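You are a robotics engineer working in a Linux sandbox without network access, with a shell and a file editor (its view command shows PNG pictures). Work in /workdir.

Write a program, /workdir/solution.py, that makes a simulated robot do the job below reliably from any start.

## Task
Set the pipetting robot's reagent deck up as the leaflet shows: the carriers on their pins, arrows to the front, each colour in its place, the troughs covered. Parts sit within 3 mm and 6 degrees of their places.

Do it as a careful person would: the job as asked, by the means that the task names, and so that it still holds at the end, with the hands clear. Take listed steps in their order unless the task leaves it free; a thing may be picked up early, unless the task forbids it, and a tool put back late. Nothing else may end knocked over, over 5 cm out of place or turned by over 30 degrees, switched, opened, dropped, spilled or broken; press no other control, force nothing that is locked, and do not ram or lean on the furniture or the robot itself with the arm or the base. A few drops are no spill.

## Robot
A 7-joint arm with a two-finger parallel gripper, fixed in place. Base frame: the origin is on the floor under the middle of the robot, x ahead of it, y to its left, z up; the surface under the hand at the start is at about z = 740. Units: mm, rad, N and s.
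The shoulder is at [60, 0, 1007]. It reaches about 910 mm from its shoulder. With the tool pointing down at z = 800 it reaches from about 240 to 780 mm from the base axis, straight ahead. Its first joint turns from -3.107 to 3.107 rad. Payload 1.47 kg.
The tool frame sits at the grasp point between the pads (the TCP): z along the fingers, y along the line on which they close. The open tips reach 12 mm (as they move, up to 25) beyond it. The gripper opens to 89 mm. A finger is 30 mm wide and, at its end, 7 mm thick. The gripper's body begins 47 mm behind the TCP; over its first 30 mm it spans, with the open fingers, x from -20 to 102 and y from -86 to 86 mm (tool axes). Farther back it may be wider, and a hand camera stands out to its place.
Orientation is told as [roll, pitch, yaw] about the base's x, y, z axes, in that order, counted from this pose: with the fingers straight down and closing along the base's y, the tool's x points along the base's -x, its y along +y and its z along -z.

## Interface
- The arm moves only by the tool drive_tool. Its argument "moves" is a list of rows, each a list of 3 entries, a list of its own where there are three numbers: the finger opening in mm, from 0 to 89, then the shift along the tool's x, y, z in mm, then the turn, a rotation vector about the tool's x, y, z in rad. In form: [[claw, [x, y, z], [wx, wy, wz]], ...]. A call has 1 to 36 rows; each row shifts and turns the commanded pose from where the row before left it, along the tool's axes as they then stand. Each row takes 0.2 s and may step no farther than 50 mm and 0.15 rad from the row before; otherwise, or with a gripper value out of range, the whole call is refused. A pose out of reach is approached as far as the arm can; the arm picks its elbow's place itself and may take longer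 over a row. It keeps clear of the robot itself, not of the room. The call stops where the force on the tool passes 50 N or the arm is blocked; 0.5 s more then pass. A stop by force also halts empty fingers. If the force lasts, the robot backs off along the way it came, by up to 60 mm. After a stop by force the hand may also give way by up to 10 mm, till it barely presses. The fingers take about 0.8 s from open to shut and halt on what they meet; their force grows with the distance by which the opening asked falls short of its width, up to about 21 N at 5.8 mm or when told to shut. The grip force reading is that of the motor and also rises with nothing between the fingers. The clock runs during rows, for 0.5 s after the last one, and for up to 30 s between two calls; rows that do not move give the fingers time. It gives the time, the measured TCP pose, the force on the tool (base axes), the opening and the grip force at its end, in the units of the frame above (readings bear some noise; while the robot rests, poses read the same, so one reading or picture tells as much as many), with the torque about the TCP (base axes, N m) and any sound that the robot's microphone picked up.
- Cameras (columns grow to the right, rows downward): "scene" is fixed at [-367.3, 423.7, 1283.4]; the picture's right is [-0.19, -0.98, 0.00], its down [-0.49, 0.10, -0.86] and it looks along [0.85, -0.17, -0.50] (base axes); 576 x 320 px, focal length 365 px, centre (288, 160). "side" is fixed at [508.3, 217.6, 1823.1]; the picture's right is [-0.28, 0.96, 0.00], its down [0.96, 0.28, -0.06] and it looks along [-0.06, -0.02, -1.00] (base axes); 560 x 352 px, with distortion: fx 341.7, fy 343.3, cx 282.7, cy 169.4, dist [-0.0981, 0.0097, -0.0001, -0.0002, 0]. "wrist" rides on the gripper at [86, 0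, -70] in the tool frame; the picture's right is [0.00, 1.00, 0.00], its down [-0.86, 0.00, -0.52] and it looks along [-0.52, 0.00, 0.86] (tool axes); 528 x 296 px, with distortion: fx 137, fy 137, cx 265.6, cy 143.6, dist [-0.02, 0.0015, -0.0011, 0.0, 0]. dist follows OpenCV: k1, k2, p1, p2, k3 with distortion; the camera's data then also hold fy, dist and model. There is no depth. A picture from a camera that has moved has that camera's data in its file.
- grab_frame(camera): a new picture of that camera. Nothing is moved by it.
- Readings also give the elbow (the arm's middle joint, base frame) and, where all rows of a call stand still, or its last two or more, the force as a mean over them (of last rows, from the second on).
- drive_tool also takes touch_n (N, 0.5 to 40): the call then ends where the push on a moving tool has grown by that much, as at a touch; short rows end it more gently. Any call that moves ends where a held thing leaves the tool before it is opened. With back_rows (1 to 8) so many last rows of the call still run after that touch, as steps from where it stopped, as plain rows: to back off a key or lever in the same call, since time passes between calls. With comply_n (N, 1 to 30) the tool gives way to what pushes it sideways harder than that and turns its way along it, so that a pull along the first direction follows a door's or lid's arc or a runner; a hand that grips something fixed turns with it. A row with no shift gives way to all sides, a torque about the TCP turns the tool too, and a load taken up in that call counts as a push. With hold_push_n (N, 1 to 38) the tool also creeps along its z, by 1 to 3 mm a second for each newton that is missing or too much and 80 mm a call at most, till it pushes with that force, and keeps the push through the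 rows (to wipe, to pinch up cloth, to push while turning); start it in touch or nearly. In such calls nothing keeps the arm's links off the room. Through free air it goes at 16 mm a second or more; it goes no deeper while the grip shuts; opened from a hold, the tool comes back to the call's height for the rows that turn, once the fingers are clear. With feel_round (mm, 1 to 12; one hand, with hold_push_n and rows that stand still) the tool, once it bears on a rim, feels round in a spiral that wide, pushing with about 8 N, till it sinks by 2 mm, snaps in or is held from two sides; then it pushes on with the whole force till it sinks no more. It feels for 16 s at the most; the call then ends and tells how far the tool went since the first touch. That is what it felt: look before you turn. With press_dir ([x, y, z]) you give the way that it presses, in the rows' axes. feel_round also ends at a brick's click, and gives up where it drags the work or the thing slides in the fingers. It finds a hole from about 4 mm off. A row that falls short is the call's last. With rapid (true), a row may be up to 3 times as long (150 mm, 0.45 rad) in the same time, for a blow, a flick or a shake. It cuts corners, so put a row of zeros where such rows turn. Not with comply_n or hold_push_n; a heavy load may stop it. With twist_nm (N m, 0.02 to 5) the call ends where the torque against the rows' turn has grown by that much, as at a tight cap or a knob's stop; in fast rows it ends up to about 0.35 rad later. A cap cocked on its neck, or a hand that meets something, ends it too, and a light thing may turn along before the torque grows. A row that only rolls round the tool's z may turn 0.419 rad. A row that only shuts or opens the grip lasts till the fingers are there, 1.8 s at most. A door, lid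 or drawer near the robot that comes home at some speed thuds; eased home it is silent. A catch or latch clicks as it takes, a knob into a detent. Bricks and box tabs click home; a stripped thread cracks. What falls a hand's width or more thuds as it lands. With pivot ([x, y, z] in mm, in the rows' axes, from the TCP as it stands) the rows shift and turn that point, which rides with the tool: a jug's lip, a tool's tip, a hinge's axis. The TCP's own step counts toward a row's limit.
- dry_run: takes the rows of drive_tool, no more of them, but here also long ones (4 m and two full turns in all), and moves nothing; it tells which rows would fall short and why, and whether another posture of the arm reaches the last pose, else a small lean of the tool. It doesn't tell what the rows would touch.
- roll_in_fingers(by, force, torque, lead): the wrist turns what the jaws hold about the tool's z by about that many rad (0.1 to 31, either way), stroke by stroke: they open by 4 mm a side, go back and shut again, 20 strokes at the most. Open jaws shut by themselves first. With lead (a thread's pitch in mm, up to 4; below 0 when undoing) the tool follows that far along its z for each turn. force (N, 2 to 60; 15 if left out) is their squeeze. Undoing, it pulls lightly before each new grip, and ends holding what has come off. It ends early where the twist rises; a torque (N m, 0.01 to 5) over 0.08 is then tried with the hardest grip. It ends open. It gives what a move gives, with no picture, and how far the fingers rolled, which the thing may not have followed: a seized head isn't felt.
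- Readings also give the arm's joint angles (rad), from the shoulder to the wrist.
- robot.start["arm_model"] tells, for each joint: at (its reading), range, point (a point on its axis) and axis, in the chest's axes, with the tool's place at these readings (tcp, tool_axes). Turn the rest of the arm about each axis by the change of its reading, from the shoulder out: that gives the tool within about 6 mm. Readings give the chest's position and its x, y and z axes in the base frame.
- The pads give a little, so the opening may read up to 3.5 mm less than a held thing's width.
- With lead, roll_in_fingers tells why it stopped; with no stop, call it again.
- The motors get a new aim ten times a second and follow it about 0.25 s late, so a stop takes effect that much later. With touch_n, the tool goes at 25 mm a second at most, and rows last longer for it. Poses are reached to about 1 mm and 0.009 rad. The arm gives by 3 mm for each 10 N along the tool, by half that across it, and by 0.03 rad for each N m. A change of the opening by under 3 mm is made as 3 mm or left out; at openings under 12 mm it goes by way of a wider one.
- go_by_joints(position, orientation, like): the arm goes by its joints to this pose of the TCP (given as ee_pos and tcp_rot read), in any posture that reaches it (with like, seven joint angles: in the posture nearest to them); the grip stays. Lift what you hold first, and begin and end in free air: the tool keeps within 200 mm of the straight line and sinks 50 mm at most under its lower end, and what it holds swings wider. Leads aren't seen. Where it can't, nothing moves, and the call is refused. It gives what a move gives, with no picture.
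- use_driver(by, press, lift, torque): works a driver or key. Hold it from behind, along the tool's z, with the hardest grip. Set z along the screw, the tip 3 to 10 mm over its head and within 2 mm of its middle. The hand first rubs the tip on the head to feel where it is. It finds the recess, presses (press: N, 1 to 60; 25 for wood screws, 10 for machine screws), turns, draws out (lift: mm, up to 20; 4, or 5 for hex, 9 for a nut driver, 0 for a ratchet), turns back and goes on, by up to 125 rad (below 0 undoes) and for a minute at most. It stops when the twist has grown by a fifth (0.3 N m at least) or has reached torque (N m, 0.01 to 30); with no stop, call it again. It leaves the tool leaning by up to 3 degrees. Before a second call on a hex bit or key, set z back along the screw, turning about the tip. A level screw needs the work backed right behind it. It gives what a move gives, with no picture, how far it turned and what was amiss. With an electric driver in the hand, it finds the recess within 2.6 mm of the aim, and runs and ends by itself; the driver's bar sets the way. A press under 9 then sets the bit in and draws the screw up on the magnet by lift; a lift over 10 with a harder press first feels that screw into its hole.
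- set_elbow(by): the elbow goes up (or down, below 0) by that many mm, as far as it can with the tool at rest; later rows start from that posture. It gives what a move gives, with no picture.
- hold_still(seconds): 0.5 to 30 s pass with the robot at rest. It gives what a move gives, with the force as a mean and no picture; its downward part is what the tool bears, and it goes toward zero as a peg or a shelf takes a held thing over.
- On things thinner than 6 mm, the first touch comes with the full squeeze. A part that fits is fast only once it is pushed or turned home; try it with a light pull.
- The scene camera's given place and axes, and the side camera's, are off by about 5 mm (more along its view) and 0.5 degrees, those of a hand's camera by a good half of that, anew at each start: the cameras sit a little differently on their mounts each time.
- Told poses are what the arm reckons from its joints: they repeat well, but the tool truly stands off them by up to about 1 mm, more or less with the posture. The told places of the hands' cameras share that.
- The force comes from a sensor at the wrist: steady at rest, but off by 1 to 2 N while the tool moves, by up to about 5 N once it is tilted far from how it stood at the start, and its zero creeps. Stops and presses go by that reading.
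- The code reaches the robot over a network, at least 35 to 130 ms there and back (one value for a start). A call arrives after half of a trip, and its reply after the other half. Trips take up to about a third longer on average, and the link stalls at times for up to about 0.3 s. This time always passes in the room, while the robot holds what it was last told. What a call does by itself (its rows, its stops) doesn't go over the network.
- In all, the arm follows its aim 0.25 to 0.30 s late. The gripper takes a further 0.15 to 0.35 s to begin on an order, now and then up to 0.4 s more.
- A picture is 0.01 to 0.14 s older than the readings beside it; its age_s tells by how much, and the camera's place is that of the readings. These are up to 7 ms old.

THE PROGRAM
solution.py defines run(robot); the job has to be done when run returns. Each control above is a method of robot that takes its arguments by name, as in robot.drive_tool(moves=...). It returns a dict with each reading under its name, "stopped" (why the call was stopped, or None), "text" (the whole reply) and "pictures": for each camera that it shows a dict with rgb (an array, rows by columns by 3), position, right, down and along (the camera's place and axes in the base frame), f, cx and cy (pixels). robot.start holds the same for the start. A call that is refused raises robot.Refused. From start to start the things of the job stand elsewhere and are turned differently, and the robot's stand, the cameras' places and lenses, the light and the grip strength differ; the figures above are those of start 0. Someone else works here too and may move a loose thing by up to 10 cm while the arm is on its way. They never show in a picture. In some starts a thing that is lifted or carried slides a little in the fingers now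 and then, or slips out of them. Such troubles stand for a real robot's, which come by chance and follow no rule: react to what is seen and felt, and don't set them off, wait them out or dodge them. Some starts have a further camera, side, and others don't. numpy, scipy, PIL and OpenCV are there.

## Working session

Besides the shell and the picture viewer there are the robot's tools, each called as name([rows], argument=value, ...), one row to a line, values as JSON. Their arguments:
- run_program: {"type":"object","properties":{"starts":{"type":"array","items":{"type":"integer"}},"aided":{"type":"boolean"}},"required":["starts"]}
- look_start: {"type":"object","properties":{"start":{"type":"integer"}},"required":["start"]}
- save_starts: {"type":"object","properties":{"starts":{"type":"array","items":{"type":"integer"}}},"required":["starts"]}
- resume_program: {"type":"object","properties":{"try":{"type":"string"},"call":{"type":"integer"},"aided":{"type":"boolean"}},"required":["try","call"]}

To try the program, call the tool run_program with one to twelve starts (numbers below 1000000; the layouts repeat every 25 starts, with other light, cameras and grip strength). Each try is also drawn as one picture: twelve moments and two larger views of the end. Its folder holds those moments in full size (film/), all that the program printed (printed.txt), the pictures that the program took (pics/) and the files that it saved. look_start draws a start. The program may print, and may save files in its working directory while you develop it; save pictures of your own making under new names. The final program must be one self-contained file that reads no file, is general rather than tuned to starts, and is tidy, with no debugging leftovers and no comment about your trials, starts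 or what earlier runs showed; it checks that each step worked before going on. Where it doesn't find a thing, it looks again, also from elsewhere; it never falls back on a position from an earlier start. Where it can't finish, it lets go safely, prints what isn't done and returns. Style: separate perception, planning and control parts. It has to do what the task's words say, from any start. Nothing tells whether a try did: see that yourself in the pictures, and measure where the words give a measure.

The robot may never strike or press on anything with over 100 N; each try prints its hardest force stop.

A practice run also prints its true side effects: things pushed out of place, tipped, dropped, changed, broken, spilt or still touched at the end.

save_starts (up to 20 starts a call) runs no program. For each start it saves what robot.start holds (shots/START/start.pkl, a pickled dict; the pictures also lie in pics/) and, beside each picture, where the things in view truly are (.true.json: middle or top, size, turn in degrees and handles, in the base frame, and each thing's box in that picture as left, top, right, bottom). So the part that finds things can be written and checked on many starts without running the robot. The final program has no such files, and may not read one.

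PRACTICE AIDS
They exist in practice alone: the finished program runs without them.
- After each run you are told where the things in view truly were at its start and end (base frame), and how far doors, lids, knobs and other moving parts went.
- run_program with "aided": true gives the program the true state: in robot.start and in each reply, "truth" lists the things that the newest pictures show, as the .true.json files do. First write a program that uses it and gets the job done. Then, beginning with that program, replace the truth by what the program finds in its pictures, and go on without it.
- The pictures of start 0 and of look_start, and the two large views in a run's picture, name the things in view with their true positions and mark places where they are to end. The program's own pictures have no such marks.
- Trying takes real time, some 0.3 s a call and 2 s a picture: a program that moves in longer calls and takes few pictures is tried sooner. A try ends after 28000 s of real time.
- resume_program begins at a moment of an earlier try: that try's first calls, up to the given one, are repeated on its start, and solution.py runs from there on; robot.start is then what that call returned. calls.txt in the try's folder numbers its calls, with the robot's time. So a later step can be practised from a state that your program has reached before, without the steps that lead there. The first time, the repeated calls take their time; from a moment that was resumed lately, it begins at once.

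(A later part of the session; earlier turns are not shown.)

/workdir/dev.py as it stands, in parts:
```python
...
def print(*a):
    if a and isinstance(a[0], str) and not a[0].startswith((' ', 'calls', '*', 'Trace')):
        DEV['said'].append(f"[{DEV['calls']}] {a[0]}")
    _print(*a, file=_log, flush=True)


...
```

View /workdir/v/leaf_final.png

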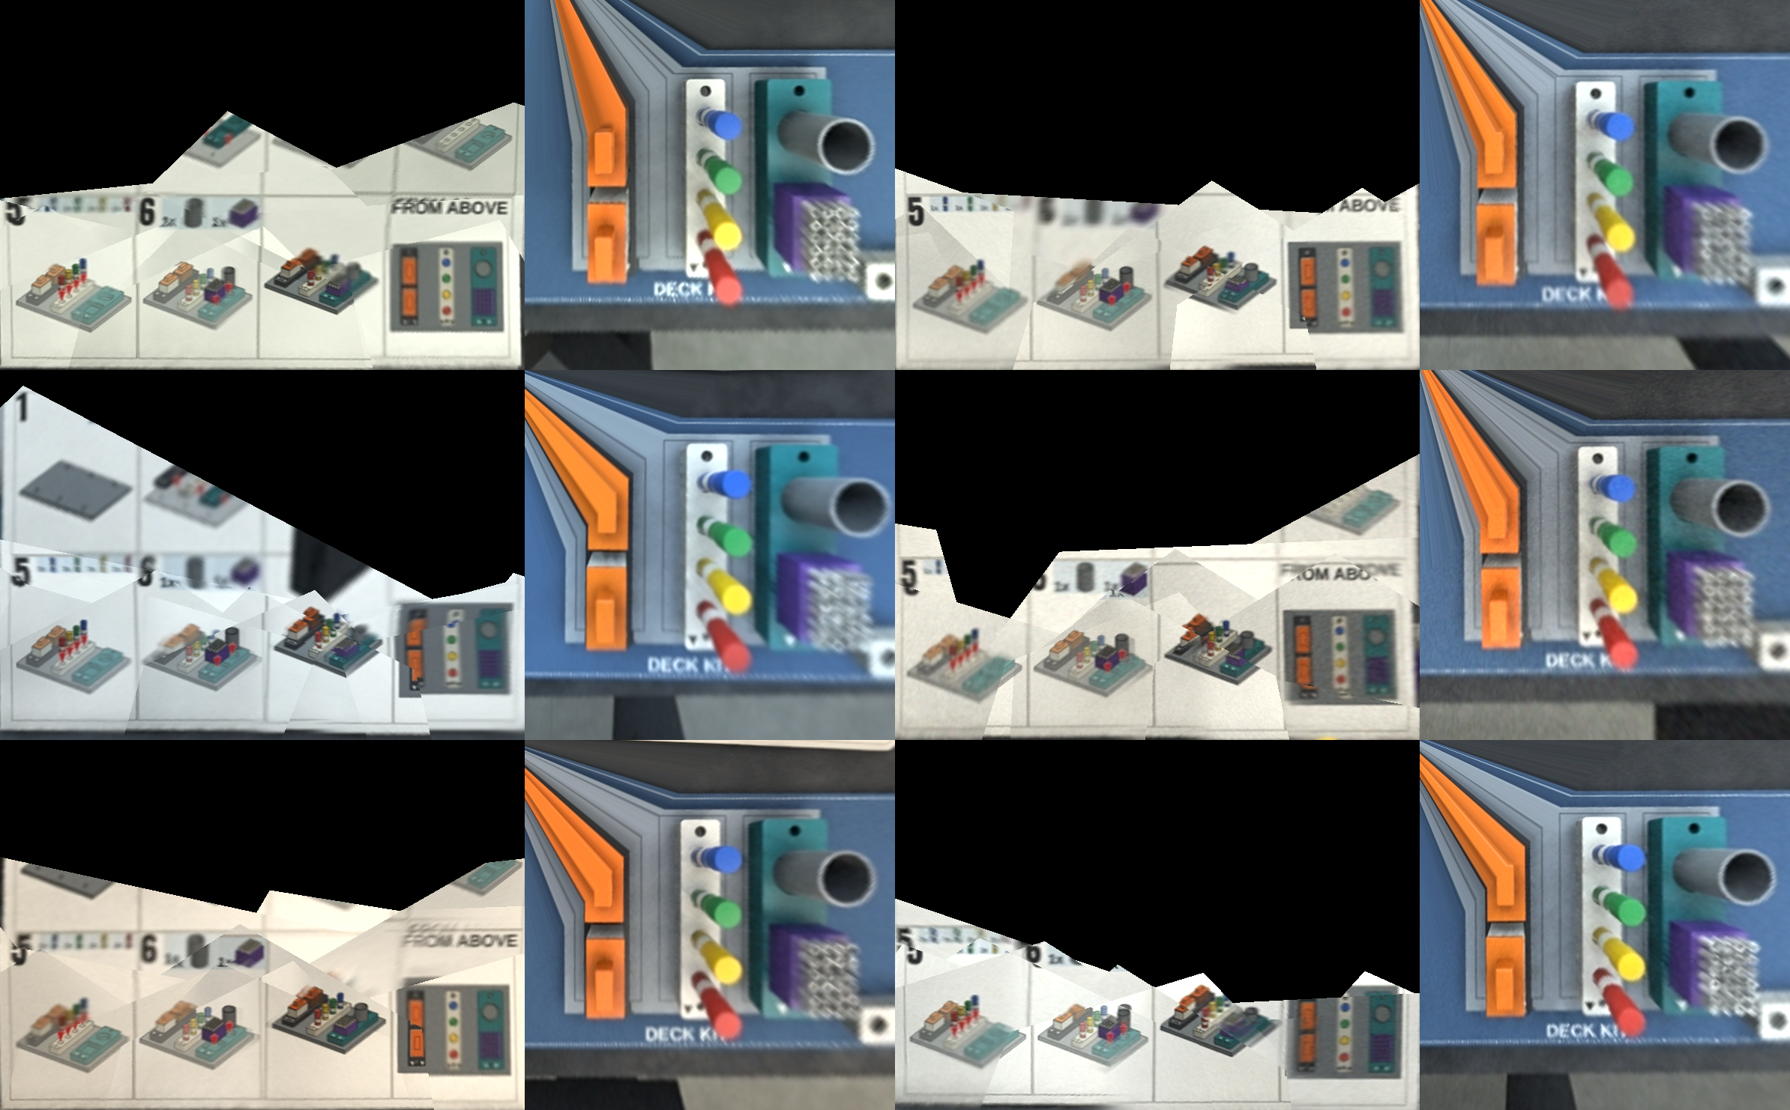

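run_program(starts=[10007,10008,10010,10011,10013,10014,10015])

```text
start 10007: the program ran to its end; ended at 862 s after 363 calls; force stops 0; side effects: none; picture: runs/028_start10007/film.png
truly, at the start (base frame, mm): deck plate middle [425.0, -70.0, 761.0], turned -90.0 degrees; trough carrier middle [425.0, 295.0, 758.0], turned -90.0 degrees; vial carrier middle [425.0, 217.0, 758.0], turned -90.0 degrees; tip carrier middle [425.0, 128.0, 758.0], turned -90.0 degrees; reagent trough middle [495.0, -245.0, 768.0], turned -90.0 degrees; trough lid middle [280.0, -180.0, 759.0], turned 20.0 degrees; reagent trough middle [506.0, -313.0, 768.0], turned 158.0 degrees; trough lid middle [659.0, -370.0, 751.0], turned 51.0 degrees; dye vial middle [430.0, -326.0, 777.0], turned -28.0 degrees; dye vial middle [430.0, -489.0, 769.0], turned -115.0 degrees; dye vial middle [252.0, -293.0, 769.0], turned 145.0 degrees; dye vial middle [534.0, -372.0, 777.0], turned -98.0 degrees; pipette tip rack middle [501.0, -494.0, 768.0], turned 66.0 degrees; used tip cup middle [372.0, -474.0, 775.0], turned 6.0 degrees; deck leaflet middle [670.0, -99.0, 873.0], turned -90.0 degrees; deck kit board middle [410.0, -70.0, 752.0], turned -90.0 degrees
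truly, at the end (base frame, mm): deck plate middle [425.0, -70.0, 761.0], turned -90.0 degrees; trough carrier middle [425.0, 12.0, 773.0], turned -90.0 degrees; vial carrier middle [425.0, -70.0, 773.0], turned -90.0 degrees; tip carrier middle [425.0, -152.0, 773.0], turned -90.0 degrees; reagent trough middle [391.0, 12.0, 788.0], turned -90.0 degrees; trough lid middle [461.0, 12.0, 812.0], turned 90.0 degrees; reagent trough middle [461.0, 12.0, 788.0], turned -90.0 degrees; trough lid middle [390.0, 12.0, 812.0], turned -90.0 degrees; dye vial middle [372.0, -70.0, 797.0], turned 5.0 degrees; dye vial middle [408.0, -70.0, 797.0], turned -71.0 degrees; dye vial middle [444.0, -70.0, 797.0], turned -150.0 degrees; dye vial middle [480.0, -70.0, 797.0], turned -56.0 degrees; pipette tip rack middle [391.0, -152.0, 791.0], turned -90.0 degrees; used tip cup middle [465.0, -152.0, 795.0], turned 45.0 degrees; deck kit board middle [410.0, -70.0, 752.0], turned -90.0 degrees; deck leaflet middle [670.0, -99.0, 873.0], turned -90.0 degrees
white trough: things have moved
The deck is set up.

start 10008: the program ran to its end; ended at 862 s after 366 calls; force stops 0; side effects: none; picture: runs/028_start10008/film.png
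truly, at the start (base frame, mm): deck plate middle [385.0, 357.0, 761.0], turned -45.0 degrees; trough carrier middle [127.0, 615.0, 758.0], turned -45.0 degrees; vial carrier middle [182.0, 560.0, 758.0], turned -45.0 degrees; tip carrier middle [264.0, 523.0, 758.0], turned 128.0 degrees; reagent trough middle [559.0, 283.0, 768.0], turned -45.0 degrees; trough lid middle [752.0, 218.0, 751.0], turned 32.0 degrees; reagent trough middle [601.0, 240.0, 768.0], turned -45.0 degrees; trough lid middle [664.0, 213.0, 759.0], turned -174.0 degrees; dye vial middle [341.0, 174.0, 769.0], turned -158.0 degrees; dye vial middle [559.0, 100.0, 777.0], turned 125.0 degrees; dye vial middle [687.0, 286.0, 769.0], turned -169.0 degrees; dye vial middle [622.0, -2.0, 769.0], turned 87.0 degrees; pipette tip rack middle [682.0, 122.0, 771.0], turned 43.0 degrees; used tip cup middle [766.0, 312.0, 767.0], turned 12.0 degrees; deck kit board middle [375.0, 346.0, 752.0], turned -45.0 degrees
truly, at the end (base frame, mm): deck plate middle [385.0, 357.0, 761.0], turned -45.0 degrees; trough carrier middle [327.0, 416.0, 773.0], turned -45.0 degrees; vial carrier middle [385.0, 358.0, 773.0], turned -45.0 degrees; tip carrier middle [443.0, 299.0, 773.0], turned -45.0 degrees; reagent trough middle [303.0, 391.0, 788.0], turned -45.0 degrees; trough lid middle [303.0, 392.0, 812.0], turned 135.0 degrees; reagent trough middle [352.0, 441.0, 788.0], turned -45.0 degrees; trough lid middle [353.0, 441.0, 812.0], turned 135.0 degrees; dye vial middle [347.0, 320.0, 797.0], turned -143.0 degrees; dye vial middle [373.0, 345.0, 797.0], turned 159.0 degrees; dye vial middle [398.0, 371.0, 797.0], turned -147.0 degrees; dye vial middle [424.0, 396.0, 797.0], turned 101.0 degrees; pipette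 tip rack middle [419.0, 275.0, 791.0], turned 135.0 degrees; used tip cup middle [471.0, 327.0, 795.0], turned 21.0 degrees; deck kit board middle [375.0, 346.0, 752.0], turned -45.0 degrees; deck leaflet middle [569.0, 572.0, 873.0], turned -48.0 degrees
white trough: it is not between the fingers
The deck is set up.

start 10010: the program ran to its end; ended at 800 s after 351 calls; force stops 0; side effects: none; picture: runs/028_start10010/film.png
truly, at the start (base frame, mm): deck plate middle [385.0, 286.0, 761.0], turned -45.0 degrees; trough carrier middle [130.0, 567.0, 758.0], turned -51.0 degrees; vial carrier middle [182.0, 489.0, 758.0], turned -45.0 degrees; tip carrier middle [245.0, 426.0, 758.0], turned -45.0 degrees; reagent trough middle [552.0, 231.0, 768.0], turned -51.0 degrees; trough lid middle [716.0, 54.0, 759.0], turned -3.0 degrees; reagent trough middle [601.0, 170.0, 768.0], turned -45.0 degrees; trough lid middle [495.0, 144.0, 759.0], turned -150.0 degrees; dye vial middle [606.0, -47.0, 777.0], turned -23.0 degrees; dye vial middle [548.0, -76.0, 777.0], turned -91.0 degrees; dye vial middle [571.0, 79.0, 777.0], turned 153.0 degrees; dye vial middle [493.0, -67.0, 769.0], turned -59.0 degrees; pipette tip rack middle [739.0, 208.0, 763.0], turned -104.0 degrees; used tip cup middle [634.0, 18.0, 775.0], turned 141.0 degrees; deck kit board middle [375.0, 276.0, 752.0], turned -45.0 degrees; deck leaflet middle [574.0, 502.0, 873.0], turned -48.0 degrees
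truly, at the end (base frame, mm): deck plate middle [385.0, 286.0, 761.0], turned -45.0 degrees; trough carrier middle [328.0, 345.0, 773.0], turned -45.0 degrees; vial carrier middle [386.0, 286.0, 773.0], turned -45.0 degrees; tip carrier middle [443.0, 229.0, 773.0], turned -45.0 degrees; reagent trough middle [304.0, 320.0, 788.0], turned -45.0 degrees; trough lid middle [304.0, 320.0, 812.0], turned -45.0 degrees; reagent trough middle [352.0, 370.0, 788.0], turned -45.0 degrees; trough lid middle [352.0, 371.0, 812.0], turned -45.0 degrees; dye vial middle [348.0, 249.0, 797.0], turned -16.0 degrees; dye vial middle [374.0, 273.0, 797.0], turned -32.0 degrees; dye vial middle [399.0, 299.0, 797.0], turned -166.0 degrees; dye vial middle [425.0, 325.0, 797.0], turned 6.0 degrees; pipette tip rack middle [419.0, 205.0, 791.0], turned 135.0 degrees; used tip cup middle [472.0, 257.0, 795.0], turned 164.0 degrees; deck kit board middle [375.0, 276.0, 752.0], turned -45.0 degrees; deck leaflet middle [574.0, 502.0, 873.0], turned -48.0 degrees
The deck is set up.

start 10011: the program ran to its end; ended at 937 s after 394 calls; force stops 0; side effects: none; picture: runs/028_start10011/film.png
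truly, at the start (base frame, mm): deck plate middle [456.0, 286.0, 761.0], turned -45.0 degrees; trough carrier middle [198.0, 544.0, 758.0], turned -45.0 degrees; vial carrier middle [253.0, 489.0, 758.0], turned -45.0 degrees; tip carrier middle [353.0, 424.0, 758.0], turned -42.0 degrees; reagent trough middle [629.0, 212.0, 768.0], turned -45.0 degrees; trough lid middle [556.0, 103.0, 759.0], turned 147.0 degrees; reagent trough middle [672.0, 170.0, 768.0], turned -45.0 degrees; trough lid middle [621.0, 76.0, 759.0], turned -42.0 degrees; dye vial middle [388.0, 173.0, 777.0], turned 175.0 degrees; dye vial middle [689.0, -8.0, 777.0], turned 4.0 degrees; dye vial middle [874.0, 173.0, 769.0], turned -40.0 degrees; dye vial middle [754.0, 93.0, 777.0], turned -110.0 degrees; pipette tip rack middle [624.0, -74.0, 771.0], turned -15.0 degrees; used tip cup middle [538.0, -36.0, 770.0], turned 123.0 degrees; draining peg middle [757.0, -176.0, 793.0], turned -45.0 degrees; draining peg middle [791.0, -142.0, 793.0], turned -45.0 degrees
truly, at the end (base frame, mm): deck plate middle [456.0, 286.0, 761.0], turned -45.0 degrees; trough carrier middle [398.0, 345.0, 773.0], turned -45.0 degrees; vial carrier middle [457.0, 286.0, 773.0], turned -45.0 degrees; tip carrier middle [514.0, 229.0, 773.0], turned -45.0 degrees; reagent trough middle [374.0, 321.0, 788.0], turned -45.0 degrees; trough lid middle [424.0, 369.0, 812.0], turned 135.0 degrees; reagent trough middle [424.0, 369.0, 788.0], turned -45.0 degrees; trough lid middle [374.0, 321.0, 812.0], turned -45.0 degrees; dye vial middle [419.0, 248.0, 797.0], turned 160.0 degrees; dye vial middle [444.0, 274.0, 797.0], turned 49.0 degrees; dye vial middle [470.0, 299.0, 797.0], turned -148.0 degrees; dye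 vial middle [495.0, 324.0, 797.0], turned -66.0 degrees; pipette tip rack middle [490.0, 205.0, 791.0], turned -45.0 degrees; used tip cup middle [543.0, 257.0, 795.0], turned -162.0 degrees; deck kit board middle [446.0, 276.0, 752.0], turned -45.0 degrees; deck leaflet middle [622.0, 462.0, 873.0], turned -43.0 degrees
vial carrier: the fingers met something
The deck is set up.

start 10013: the program ran to its end; ended at 825 s after 349 calls; force stops 0; side effects: none; picture: runs/028_start10013/film.png
truly, at the start (base frame, mm): deck plate middle [425.0, -170.0, 761.0], turned -90.0 degrees; trough carrier middle [425.0, 195.0, 758.0], turned -90.0 degrees; vial carrier middle [425.0, 117.0, 758.0], turned -90.0 degrees; tip carrier middle [464.0, 21.0, 758.0], turned -88.0 degrees; reagent trough middle [495.0, -345.0, 768.0], turned -90.0 degrees; trough lid middle [402.0, -371.0, 759.0], turned -22.0 degrees; reagent trough middle [497.0, -456.0, 768.0], turned 89.0 degrees; trough lid middle [418.0, -450.0, 759.0], turned -141.0 degrees; dye vial middle [501.0, -574.0, 777.0], turned -124.0 degrees; dye vial middle [254.0, -263.0, 769.0], turned -174.0 degrees; dye vial middle [311.0, -574.0, 777.0], turned -32.0 degrees; dye vial middle [247.0, -418.0, 769.0], turned -32.0 degrees; pipette tip rack middle [600.0, -540.0, 763.0], turned 64.0 degrees; used tip cup middle [371.0, -549.0, 775.0], turned -87.0 degrees; deck kit board middle [410.0, -170.0, 752.0], turned -90.0 degrees; deck leaflet middle [711.0, -189.0, 873.0], turned -80.0 degrees
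truly, at the end (base frame, mm): deck plate middle [425.0, -170.0, 761.0], turned -90.0 degrees; trough carrier middle [425.0, -88.0, 773.0], turned -90.0 degrees; vial carrier middle [425.0, -170.0, 773.0], turned -90.0 degrees; tip carrier middle [425.0, -252.0, 773.0], turned -90.0 degrees; reagent trough middle [390.0, -87.0, 788.0], turned -90.0 degrees; trough lid middle [390.0, -87.0, 812.0], turned 90.0 degrees; reagent trough middle [461.0, -87.0, 788.0], turned 90.0 degrees; trough lid middle [461.0, -87.0, 812.0], turned -90.0 degrees; dye vial middle [371.0, -170.0, 797.0], turned 125.0 degrees; dye vial middle [408.0, -169.0, 797.0], turned -121.0 degrees; dye vial middle [444.0, -170.0, 797.0], turned -40.0 degrees; dye vial middle [480.0, -169.0, 797.0], turned 38.0 degrees; pipette tip rack middle [391.0, -252.0, 791.0], turned 90.0 degrees; used tip cup middle [466.0, -252.0, 795.0], turned -53.0 degrees; deck kit board middle [410.0, -170.0, 752.0], turned -90.0 degrees; deck leaflet middle [711.0, -189.0, 873.0], turned -80.0 degrees
The deck is set up.

start 10014: the program ran to its end; ended at 1036 s after 426 calls; force stops 0; side effects: none; picture: runs/028_start10014/film.png
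truly, at the start (base frame, mm): deck plate middle [491.0, 180.0, 761.0], turned -45.0 degrees; trough carrier middle [233.0, 438.0, 758.0], turned -45.0 degrees; vial carrier middle [288.0, 383.0, 758.0], turned -45.0 degrees; tip carrier middle [373.0, 337.0, 758.0], turned 122.0 degrees; reagent trough middle [665.0, 106.0, 768.0], turned -45.0 degrees; trough lid middle [672.0, -35.0, 759.0], turned 165.0 degrees; reagent trough middle [707.0, 64.0, 768.0], turned -45.0 degrees; trough lid middle [434.0, 30.0, 759.0], turned -161.0 degrees; dye vial middle [562.0, -6.0, 777.0], turned -13.0 degrees; dye vial middle [793.0, -88.0, 777.0], turned -46.0 degrees; dye vial middle [698.0, -98.0, 777.0], turned 140.0 degrees; dye vial middle [472.0, -57.0, 769.0], turned -74.0 degrees; pipette tip rack middle [817.0, 104.0, 763.0], turned -141.0 degrees; used tip cup middle [677.0, -139.0, 775.0], turned 135.0 degrees; deck leaflet middle [676.0, 394.0, 873.0], turned -44.0 degrees; deck kit board middle [481.0, 170.0, 752.0], turned -45.0 degrees
truly, at the end (base frame, mm): deck plate middle [491.0, 180.0, 761.0], turned -45.0 degrees; trough carrier middle [434.0, 238.0, 773.0], turned -45.0 degrees; vial carrier middle [492.0, 180.0, 773.0], turned -45.0 degrees; tip carrier middle [550.0, 123.0, 773.0], turned -45.0 degrees; reagent trough middle [410.0, 214.0, 788.0], turned -45.0 degrees; trough lid middle [460.0, 263.0, 812.0], turned 135.0 degrees; reagent trough middle [460.0, 263.0, 788.0], turned -45.0 degrees; trough lid middle [410.0, 214.0, 812.0], turned -45.0 degrees; dye vial middle [454.0, 142.0, 797.0], turned -2.0 degrees; dye vial middle [480.0, 168.0, 797.0], turned 69.0 degrees; dye vial middle [505.0, 194.0, 797.0], turned 128.0 degrees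; dye vial middle [531.0, 219.0, 797.0], turned -16.0 degrees; pipette tip rack middle [526.0, 99.0, 791.0], turned 135.0 degrees; used tip cup middle [579.0, 151.0, 795.0], turned 164.0 degrees; deck kit board middle [481.0, 170.0, 752.0], turned -45.0 degrees; deck leaflet middle [676.0, 394.0, 873.0], turned -44.0 degrees
yellow vial: it slipped out of the fingers
The deck is set up.

start 10015: the program ran to its end; ended at 4883 s after 1747 calls; force stops 0; side effects: none; picture: runs/028_start10015/film.png
truly, at the start (base frame, mm): deck plate middle [456.0, 216.0, 761.0], turned -45.0 degrees; trough carrier middle [212.0, 529.0, 758.0], turned 144.0 degrees; vial carrier middle [253.0, 419.0, 758.0], turned -45.0 degrees; tip carrier middle [316.0, 356.0, 758.0], turned -45.0 degrees; reagent trough middle [629.0, 141.0, 768.0], turned -45.0 degrees; trough lid middle [784.0, -22.0, 759.0], turned 15.0 degrees; reagent trough middle [734.0, 59.0, 768.0], turned 32.0 degrees; trough lid middle [791.0, 114.0, 751.0], turned 57.0 degrees; dye vial middle [782.0, 201.0, 769.0], turned -44.0 degrees; dye vial middle [735.0, 173.0, 769.0], turned -101.0 degrees; dye vial middle [380.0, 99.0, 777.0], turned 154.0 degrees; dye vial middle [532.0, -111.0, 769.0], turned -154.0 degrees; pipette tip rack middle [732.0, -83.0, 771.0], turned -112.0 degrees; used tip cup middle [615.0, -38.0, 775.0], turned -111.0 degrees; deck leaflet middle [639.0, 430.0, 873.0], turned -51.0 degrees; deck kit board middle [445.0, 205.0, 752.0], turned -45.0 degrees
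truly, at the end (base frame, mm): deck plate middle [457.0, 217.0, 761.0], turned -45.0 degrees; trough carrier middle [399.0, 276.0, 773.0], turned -45.0 degrees; vial carrier middle [457.0, 217.0, 773.0], turned -45.0 degrees; tip carrier middle [514.0, 158.0, 773.0], turned -45.0 degrees; reagent trough middle [375.0, 251.0, 788.0], turned -45.0 degrees; trough lid middle [277.0, 418.0, 759.0], turned -165.0 degrees; reagent trough middle [423.0, 300.0, 788.0], turned 135.0 degrees; trough lid middle [375.0, 251.0, 812.0], turned -45.0 degrees; dye vial middle [419.0, 179.0, 797.0], turned -27.0 degrees; dye vial middle [444.0, 205.0, 797.0], turned -100.0 degrees; dye vial middle [470.0, 230.0, 797.0], turned 169.0 degrees; dye vial middle [496.0, 255.0, 797.0], turned -91.0 degrees; pipette tip rack middle [490.0, 134.0, 791.0], turned -45.0 degrees; used tip cup middle [543.0, 187.0, 795.0], turned -97.0 degrees; deck kit board middle [446.0, 206.0, 752.0], turned -45.0 degrees; deck leaflet middle [639.0, 430.0, 873.0], turned -51.0 degrees
tip carrier: it slipped out of the fingers
trough carrier: it slipped out of the fingers
brown trough: it slipped out of the fingers
lid of the brown trough: it slipped out of the fingers
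lid of the brown trough: the grip missed
lid of the brown trough: it slipped out of the fingers
lid of the brown trough: it slipped out of the fingers
lid of the brown trough: it slipped out of the fingers
Not in place: lid of the brown trough
```

run_program(starts=[10016,10018,10019,10020,10022,10024])

```text
start 10016: the program ran to its end; ended at 828 s after 350 calls; force stops 0; side effects: none; picture: runs/029_start10016/film.png
truly, at the start (base frame, mm): deck plate middle [491.0, 251.0, 761.0], turned -45.0 degrees; trough carrier middle [233.0, 509.0, 758.0], turned -45.0 degrees; vial carrier middle [289.0, 454.0, 758.0], turned -45.0 degrees; tip carrier middle [351.0, 391.0, 758.0], turned -45.0 degrees; reagent trough middle [665.0, 177.0, 768.0], turned -45.0 degrees; trough lid middle [658.0, 46.0, 759.0], turned -176.0 degrees; reagent trough middle [707.0, 134.0, 768.0], turned -45.0 degrees; trough lid middle [724.0, -110.0, 757.0], turned -88.0 degrees; dye vial middle [433.0, 63.0, 769.0], turned -134.0 degrees; dye vial middle [885.0, 115.0, 769.0], turned -79.0 degrees; dye vial middle [626.0, -93.0, 777.0], turned -2.0 degrees; dye vial middle [675.0, -30.0, 777.0], turned -30.0 degrees; pipette tip rack middle [764.0, -53.0, 771.0], turned 48.0 degrees; used tip cup middle [855.0, 7.0, 771.0], turned -117.0 degrees; deck kit board middle [481.0, 240.0, 752.0], turned -45.0 degrees
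truly, at the end (base frame, mm): deck plate middle [491.0, 251.0, 761.0], turned -45.0 degrees; trough carrier middle [434.0, 309.0, 773.0], turned -45.0 degrees; vial carrier middle [491.0, 251.0, 773.0], turned -45.0 degrees; tip carrier middle [550.0, 193.0, 773.0], turned -45.0 degrees; reagent trough middle [409.0, 285.0, 788.0], turned -45.0 degrees; trough lid middle [409.0, 285.0, 812.0], turned 135.0 degrees; reagent trough middle [459.0, 334.0, 788.0], turned -45.0 degrees; trough lid middle [459.0, 334.0, 812.0], turned 135.0 degrees; dye vial middle [453.0, 213.0, 797.0], turned -112.0 degrees; dye vial middle [478.0, 238.0, 797.0], turned 121.0 degrees; dye vial middle [504.0, 264.0, 797.0], turned 46.0 degrees; dye vial middle [529.0, 288.0, 797.0], turned 13.0 degrees; pipette tip rack middle [526.0, 168.0, 791.0], turned 135.0 degrees; used tip cup middle [578.0, 220.0, 795.0], turned -59.0 degrees; deck kit board middle [481.0, 240.0, 752.0], turned -45.0 degrees; deck leaflet middle [686.0, 460.0, 873.0], turned -36.0 degrees
The deck is set up.

start 10018: the program ran to its end; ended at 928 s after 395 calls; force stops 0; side effects: none; picture: runs/029_start10018/film.png
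truly, at the start (base frame, mm): deck plate middle [425.0, -170.0, 761.0], turned -90.0 degrees; trough carrier middle [425.0, 195.0, 758.0], turned -90.0 degrees; vial carrier middle [425.0, 117.0, 758.0], turned -90.0 degrees; tip carrier middle [425.0, 28.0, 758.0], turned -90.0 degrees; reagent trough middle [495.0, -345.0, 768.0], turned -90.0 degrees; trough lid middle [487.0, -587.0, 758.0], turned -159.0 degrees; reagent trough middle [495.0, -405.0, 768.0], turned -90.0 degrees; trough lid middle [380.0, -593.0, 757.0], turned 178.0 degrees; dye vial middle [256.0, -312.0, 769.0], turned -168.0 degrees; dye vial middle [416.0, -330.0, 777.0], turned -81.0 degrees; dye vial middle [278.0, -498.0, 777.0], turned 35.0 degrees; dye vial middle [489.0, -516.0, 777.0], turned -119.0 degrees; pipette tip rack middle [612.0, -538.0, 763.0], turned 93.0 degrees; used tip cup middle [284.0, -572.0, 775.0], turned 108.0 degrees
truly, at the end (base frame, mm): deck plate middle [425.0, -170.0, 761.0], turned -90.0 degrees; trough carrier middle [425.0, -88.0, 773.0], turned -90.0 degrees; vial carrier middle [425.0, -170.0, 773.0], turned -90.0 degrees; tip carrier middle [426.0, -252.0, 773.0], turned -90.0 degrees; reagent trough middle [391.0, -88.0, 788.0], turned 90.0 degrees; trough lid middle [462.0, -88.0, 812.0], turned -90.0 degrees; reagent trough middle [461.0, -88.0, 788.0], turned 90.0 degrees; trough lid middle [391.0, -88.0, 812.0], turned 90.0 degrees; dye vial middle [372.0, -170.0, 797.0], turned -138.0 degrees; dye vial middle [408.0, -171.0, 797.0], turned -12.0 degrees; dye vial middle [444.0, -171.0, 797.0], turned 94.0 degrees; dye vial middle [480.0, -171.0, 797.0], turned -65.0 degrees; pipette tip rack middle [392.0, -252.0, 791.0], turned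 -90.0 degrees; used tip cup middle [466.0, -252.0, 795.0], turned 155.0 degrees; deck kit board middle [410.0, -170.0, 752.0], turned -90.0 degrees; deck leaflet middle [679.0, -201.0, 873.0], turned -96.0 degrees
trough carrier: the fingers met something
lid of the brown trough: things have moved
The deck is set up.

start 10019: the program ran to its end; ended at 852 s after 365 calls; force stops 0; side effects: none; picture: runs/029_start10019/film.png
truly, at the start (base frame, mm): deck plate middle [421.0, 322.0, 761.0], turned -45.0 degrees; trough carrier middle [163.0, 580.0, 758.0], turned -45.0 degrees; vial carrier middle [218.0, 525.0, 758.0], turned -45.0 degrees; tip carrier middle [281.0, 462.0, 758.0], turned -45.0 degrees; reagent trough middle [602.0, 256.0, 768.0], turned -150.0 degrees; trough lid middle [520.0, 142.0, 759.0], turned -16.0 degrees; reagent trough middle [636.0, 205.0, 768.0], turned -45.0 degrees; trough lid middle [782.0, 214.0, 751.0], turned -177.0 degrees; dye vial middle [687.0, 171.0, 777.0], turned -171.0 degrees; dye vial middle [612.0, 157.0, 777.0], turned -43.0 degrees; dye vial middle [632.0, 127.0, 777.0], turned -109.0 degrees; dye vial middle [648.0, -25.0, 777.0], turned -124.0 degrees; pipette tip rack middle [746.0, 104.0, 771.0], turned 178.0 degrees; used tip cup middle [520.0, -22.0, 770.0], turned 170.0 degrees; deck kit board middle [410.0, 311.0, 752.0], turned -45.0 degrees; deck leaflet middle [627.0, 499.0, 873.0], turned -54.0 degrees
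truly, at the end (base frame, mm): deck plate middle [421.0, 322.0, 761.0], turned -45.0 degrees; trough carrier middle [363.0, 380.0, 773.0], turned -45.0 degrees; vial carrier middle [421.0, 322.0, 773.0], turned -45.0 degrees; tip carrier middle [479.0, 264.0, 773.0], turned -45.0 degrees; reagent trough middle [338.0, 356.0, 788.0], turned -45.0 degrees; trough lid middle [388.0, 406.0, 812.0], turned -45.0 degrees; reagent trough middle [388.0, 406.0, 788.0], turned -45.0 degrees; trough lid middle [338.0, 357.0, 812.0], turned -45.0 degrees; dye vial middle [383.0, 284.0, 797.0], turned -129.0 degrees; dye vial middle [408.0, 309.0, 797.0], turned 62.0 degrees; dye vial middle [434.0, 335.0, 797.0], turned -73.0 degrees; dye vial middle [459.0, 360.0, 797.0], turned -73.0 degrees; pipette tip rack middle [456.0, 240.0, 791.0], turned 135.0 degrees; used tip cup middle [508.0, 292.0, 795.0], turned -137.0 degrees; deck kit board middle [410.0, 311.0, 752.0], turned -45.0 degrees; deck leaflet middle [627.0, 499.0, 873.0], turned -54.0 degrees
trough carrier: it slipped out of the fingers
The deck is set up.

start 10020: the program ran to its end; ended at 800 s after 345 calls; force stops 0; side effects: none; picture: runs/029_start10020/film.png
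truly, at the start (base frame, mm): deck plate middle [491.0, 180.0, 761.0], turned -45.0 degrees; trough carrier middle [233.0, 438.0, 758.0], turned -45.0 degrees; vial carrier middle [289.0, 383.0, 758.0], turned -45.0 degrees; tip carrier middle [351.0, 320.0, 758.0], turned -45.0 degrees; reagent trough middle [665.0, 106.0, 768.0], turned -45.0 degrees; trough lid middle [486.0, -37.0, 758.0], turned -95.0 degrees; reagent trough middle [707.0, 64.0, 768.0], turned -45.0 degrees; trough lid middle [644.0, -42.0, 759.0], turned 12.0 degrees; dye vial middle [419.0, 4.0, 769.0], turned 77.0 degrees; dye vial middle [740.0, -100.0, 777.0], turned 174.0 degrees; dye vial middle [660.0, -170.0, 777.0], turned -91.0 degrees; dye vial middle [717.0, -188.0, 769.0], turned -36.0 degrees; pipette tip rack middle [817.0, 8.0, 771.0], turned -50.0 degrees; used tip cup middle [587.0, 28.0, 775.0], turned -4.0 degrees; deck kit board middle [481.0, 170.0, 752.0], turned -45.0 degrees
truly, at the end (base frame, mm): deck plate middle [491.0, 180.0, 761.0], turned -45.0 degrees; trough carrier middle [434.0, 238.0, 773.0], turned -45.0 degrees; vial carrier middle [492.0, 180.0, 773.0], turned -45.0 degrees; tip carrier middle [550.0, 123.0, 773.0], turned -45.0 degrees; reagent trough middle [410.0, 214.0, 788.0], turned -45.0 degrees; trough lid middle [459.0, 263.0, 812.0], turned -45.0 degrees; reagent trough middle [459.0, 263.0, 788.0], turned -45.0 degrees; trough lid middle [410.0, 214.0, 812.0], turned 135.0 degrees; dye vial middle [454.0, 142.0, 797.0], turned 95.0 degrees; dye vial middle [480.0, 168.0, 797.0], turned -128.0 degrees; dye vial middle [505.0, 193.0, 797.0], turned -26.0 degrees; dye vial middle [531.0, 218.0, 797.0], turned -17.0 degrees; pipette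 tip rack middle [527.0, 98.0, 791.0], turned -45.0 degrees; used tip cup middle [578.0, 151.0, 795.0], turned 4.0 degrees; deck kit board middle [481.0, 170.0, 752.0], turned -45.0 degrees; deck leaflet middle [690.0, 350.0, 873.0], turned -47.0 degrees
The deck is set up.

start 10022: the program ran to its end; ended at 854 s after 358 calls; force stops 0; side effects: none; picture: runs/029_start10022/film.png
truly, at the start (base frame, mm): deck plate middle [425.0, -70.0, 761.0], turned -90.0 degrees; trough carrier middle [425.0, 295.0, 758.0], turned -90.0 degrees; vial carrier middle [425.0, 217.0, 758.0], turned -90.0 degrees; tip carrier middle [425.0, 128.0, 758.0], turned -90.0 degrees; reagent trough middle [495.0, -245.0, 768.0], turned -90.0 degrees; trough lid middle [452.0, -466.0, 759.0], turned -179.0 degrees; reagent trough middle [503.0, -382.0, 768.0], turned -84.0 degrees; trough lid middle [379.0, -330.0, 759.0], turned -31.0 degrees; dye vial middle [323.0, -435.0, 777.0], turned 74.0 degrees; dye vial middle [251.0, -186.0, 769.0], turned -43.0 degrees; dye vial middle [283.0, -342.0, 777.0], turned -10.0 degrees; dye vial middle [252.0, -145.0, 769.0], turned 119.0 degrees; pipette tip rack middle [640.0, -368.0, 763.0], turned -148.0 degrees; used tip cup middle [531.0, -470.0, 775.0], turned 109.0 degrees; deck kit board middle [410.0, -70.0, 752.0], turned -90.0 degrees; deck leaflet middle [686.0, -85.0, 873.0], turned -93.0 degrees
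truly, at the end (base frame, mm): deck plate middle [425.0, -70.0, 761.0], turned -90.0 degrees; trough carrier middle [425.0, 12.0, 773.0], turned -90.0 degrees; vial carrier middle [426.0, -70.0, 773.0], turned -90.0 degrees; tip carrier middle [426.0, -152.0, 773.0], turned -90.0 degrees; reagent trough middle [391.0, 13.0, 788.0], turned 90.0 degrees; trough lid middle [391.0, 13.0, 812.0], turned 91.0 degrees; reagent trough middle [461.0, 12.0, 788.0], turned -90.0 degrees; trough lid middle [462.0, 12.0, 812.0], turned 90.0 degrees; dye vial middle [372.0, -70.0, 797.0], turned 99.0 degrees; dye vial middle [408.0, -71.0, 797.0], turned -7.0 degrees; dye vial middle [444.0, -71.0, 797.0], turned 43.0 degrees; dye vial middle [480.0, -71.0, 797.0], turned 120.0 degrees; pipette tip rack middle [392.0, -153.0, 791.0], turned -90.0 degrees; used tip cup middle [466.0, -152.0, 795.0], turned 142.0 degrees; deck kit board middle [410.0, -70.0, 752.0], turned -90.0 degrees; deck leaflet middle [686.0, -85.0, 873.0], turned -93.0 degrees
The deck is set up.

start 10024: the program ran to its end; ended at 840 s after 355 calls; force stops 0; side effects: none; picture: runs/029_start10024/film.png
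truly, at the start (base frame, mm): deck plate middle [456.0, 216.0, 761.0], turned -45.0 degrees; trough carrier middle [177.0, 477.0, 758.0], turned -18.0 degrees; vial carrier middle [253.0, 419.0, 758.0], turned -45.0 degrees; tip carrier middle [316.0, 356.0, 758.0], turned -45.0 degrees; reagent trough middle [629.0, 141.0, 768.0], turned -45.0 degrees; trough lid middle [564.0, 76.0, 759.0], turned -45.0 degrees; reagent trough middle [659.0, 99.0, 768.0], turned -24.0 degrees; trough lid middle [439.0, 26.0, 759.0], turned -172.0 degrees; dye vial middle [585.0, -21.0, 777.0], turned -30.0 degrees; dye vial middle [699.0, 71.0, 777.0], turned -23.0 degrees; dye vial middle [804.0, 33.0, 777.0], turned -10.0 degrees; dye vial middle [729.0, 20.0, 777.0], turned 8.0 degrees; pipette tip rack middle [801.0, -31.0, 770.0], turned -132.0 degrees; used tip cup middle [626.0, -122.0, 775.0], turned -45.0 degrees; deck leaflet middle [649.0, 396.0, 873.0], turned -44.0 degrees; deck kit board middle [445.0, 205.0, 752.0], turned -45.0 degrees
truly, at the end (base frame, mm): deck plate middle [456.0, 216.0, 761.0], turned -45.0 degrees; trough carrier middle [399.0, 274.0, 773.0], turned -45.0 degrees; vial carrier middle [456.0, 216.0, 773.0], turned -45.0 degrees; tip carrier middle [515.0, 158.0, 773.0], turned -45.0 degrees; reagent trough middle [375.0, 249.0, 788.0], turned -45.0 degrees; trough lid middle [425.0, 299.0, 812.0], turned -45.0 degrees; reagent trough middle [424.0, 298.0, 788.0], turned -45.0 degrees; trough lid middle [375.0, 249.0, 812.0], turned 135.0 degrees; dye vial middle [418.0, 177.0, 797.0], turned -2.0 degrees; dye vial middle [444.0, 203.0, 797.0], turned 55.0 degrees; dye vial middle [469.0, 229.0, 797.0], turned 6.0 degrees; dye vial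 middle [495.0, 254.0, 797.0], turned 55.0 degrees; pipette tip rack middle [491.0, 134.0, 791.0], turned 135.0 degrees; used tip cup middle [543.0, 186.0, 795.0], turned -21.0 degrees; deck kit board middle [446.0, 205.0, 752.0], turned -45.0 degrees; deck leaflet middle [649.0, 396.0, 873.0], turned -44.0 degrees
The deck is set up.
```

View /workdir/runs/028_start10015/film.png

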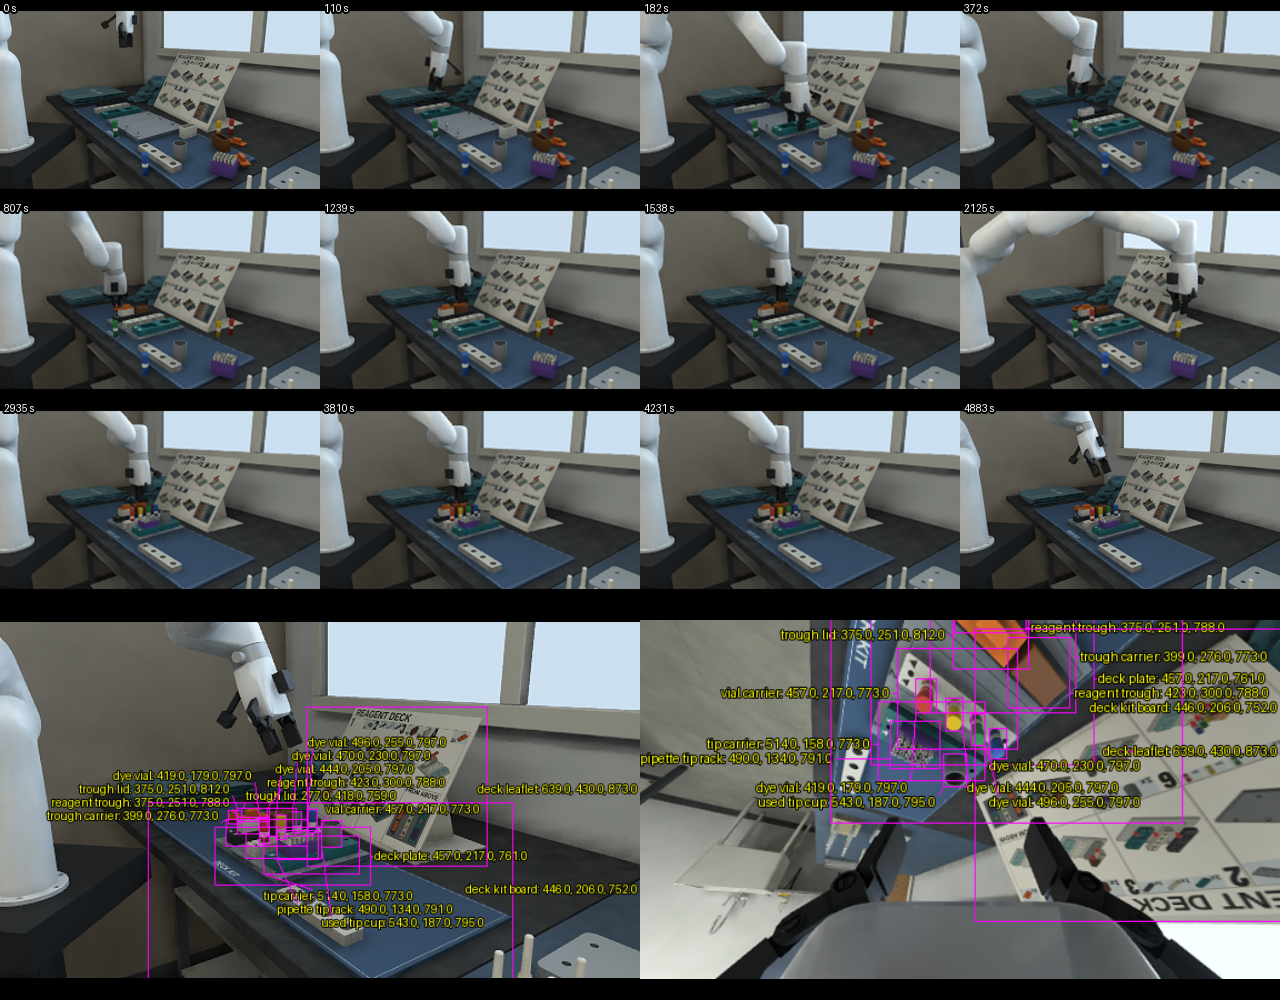

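```bash
cd /workdir; head -5 runs/028_start10015/calls.txt | cut -c1-250; wc -l runs/028_start10015/calls.txt; ls runs/028_start10015/pics | wc -l; cat runs/028_start10015/printed.txt; sed -n 240,262p runs/028_start10015/calls.txt | cut -c1-250; cat runs/028_start10015/pics/$(ls runs/028_start10015/pics | grep json | sed -n 60p)
```

```text
1 1.2 s drive_tool
2 4.4 s go_by_joints
3 4.5 s grab_frame
4 6.1 s drive_tool
5 7.5 s go_by_joints
1747 runs/028_start10015/calls.txt
880
tip carrier: it slipped out of the fingers
trough carrier: it slipped out of the fingers
brown trough: it slipped out of the fingers
lid of the brown trough: it slipped out of the fingers
lid of the brown trough: the grip missed
lid of the brown trough: it slipped out of the fingers
lid of the brown trough: it slipped out of the fingers
lid of the brown trough: it slipped out of the fingers
Not in place: lid of the brown trough
240 595.1 s grab_frame
241 598.0 s drive_tool
242 598.1 s grab_frame
243 601.5 s drive_tool
244 601.5 s grab_frame
245 606.1 s drive_tool
246 607.7 s go_by_joints
247 607.7 s grab_frame
248 611.1 s drive_tool
249 611.1 s grab_frame
250 614.7 s drive_tool
251 614.7 s grab_frame
252 640.9 s drive_tool
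253 642.5 s go_by_joints
254 642.5 s grab_frame
255 646.6 s drive_tool
256 646.7 s grab_frame
257 654.1 s drive_tool
258 654.1 s grab_frame
259 660.1 s drive_tool
260 660.2 s grab_frame
261 664.5 s drive_tool
262 666.5 s drive_tool
{"position": [300.3, 501.3, 856.3], "right": [0.9675, -0.2528, -0.0031], "down": [-0.2147, -0.8277, 0.5186], "along": [-0.1337, -0.5011, -0.8551], "f": 137.0, "cx": 265.6, "cy": 143.6, "fy": 137.0, "dist": [-0.02, 0.0015, -0.0011, 0.0, 0], "model": "radial", "age_s": 0.028}
```

```bash
cd /workdir && cat > mv.py <<'E'
import sys,glob,numpy as np,cv2
run,lo,hi=sys.argv[1],int(sys.argv[2]),int(sys.argv[3])
fs=sorted(glob.glob(f'runs/{run}/pics/*_wrist.png'),key=lambda f:int(f.split('/')[-1].split('_')[0]))
fs=[f for f in fs if lo<=int(f.split('/')[-1].split('_')[0])<=hi]
ims=[]
for f in fs:
    im=cv2.imread(f)[0:230,110:420];im=cv2.resize(np.clip(im*1.3,0,255).astype(np.uint8),None,fx=1.3,fy=1.3,interpolation=cv2.INTER_CUBIC)
    cv2.putText(im,f.split('/')[-1].split('_')[0],(4,16),0,.6,(0,255,255),2);ims.append(im)
while len(ims)%4: ims.append(ims[0]*0)
cv2.imwrite('v/mv.png',np.vstack([np.hstack(ims[i:i+4]) for i in range(0,len(ims),4)]));print(len(fs))
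E
ls runs/028_start10015/pics | grep png | sort -n | sed -n 58,100p | tr '\n' ' '; python3 mv.py 028_start10015 270 345
```

```text
205_wrist.png 207_wrist.png 212_wrist.png 214_wrist.png 218_wrist.png 227_wrist.png 229_wrist.png 234_wrist.png 236_wrist.png 240_wrist.png 249_wrist.png 251_wrist.png 255_wrist.png 257_wrist.png 262_wrist.png 272_wrist.png 274_wrist.png 277_wrist.png 279_wrist.png 281_wrist.png 283_wrist.png 286_wrist.png 288_wrist.png 290_wrist.png 294_wrist.png 296_wrist.png 298_wrist.png 300_wrist.png 306_wrist.png 308_wrist.png 312_wrist.png 319_wrist.png 321_wrist.png 324_wrist.png 326_wrist.png 330_wrist.png 332_wrist.png 336_wrist.png 344_wrist.png 351_wrist.png 360_wrist.png 362_wrist.png 366_wrist.png 24
```

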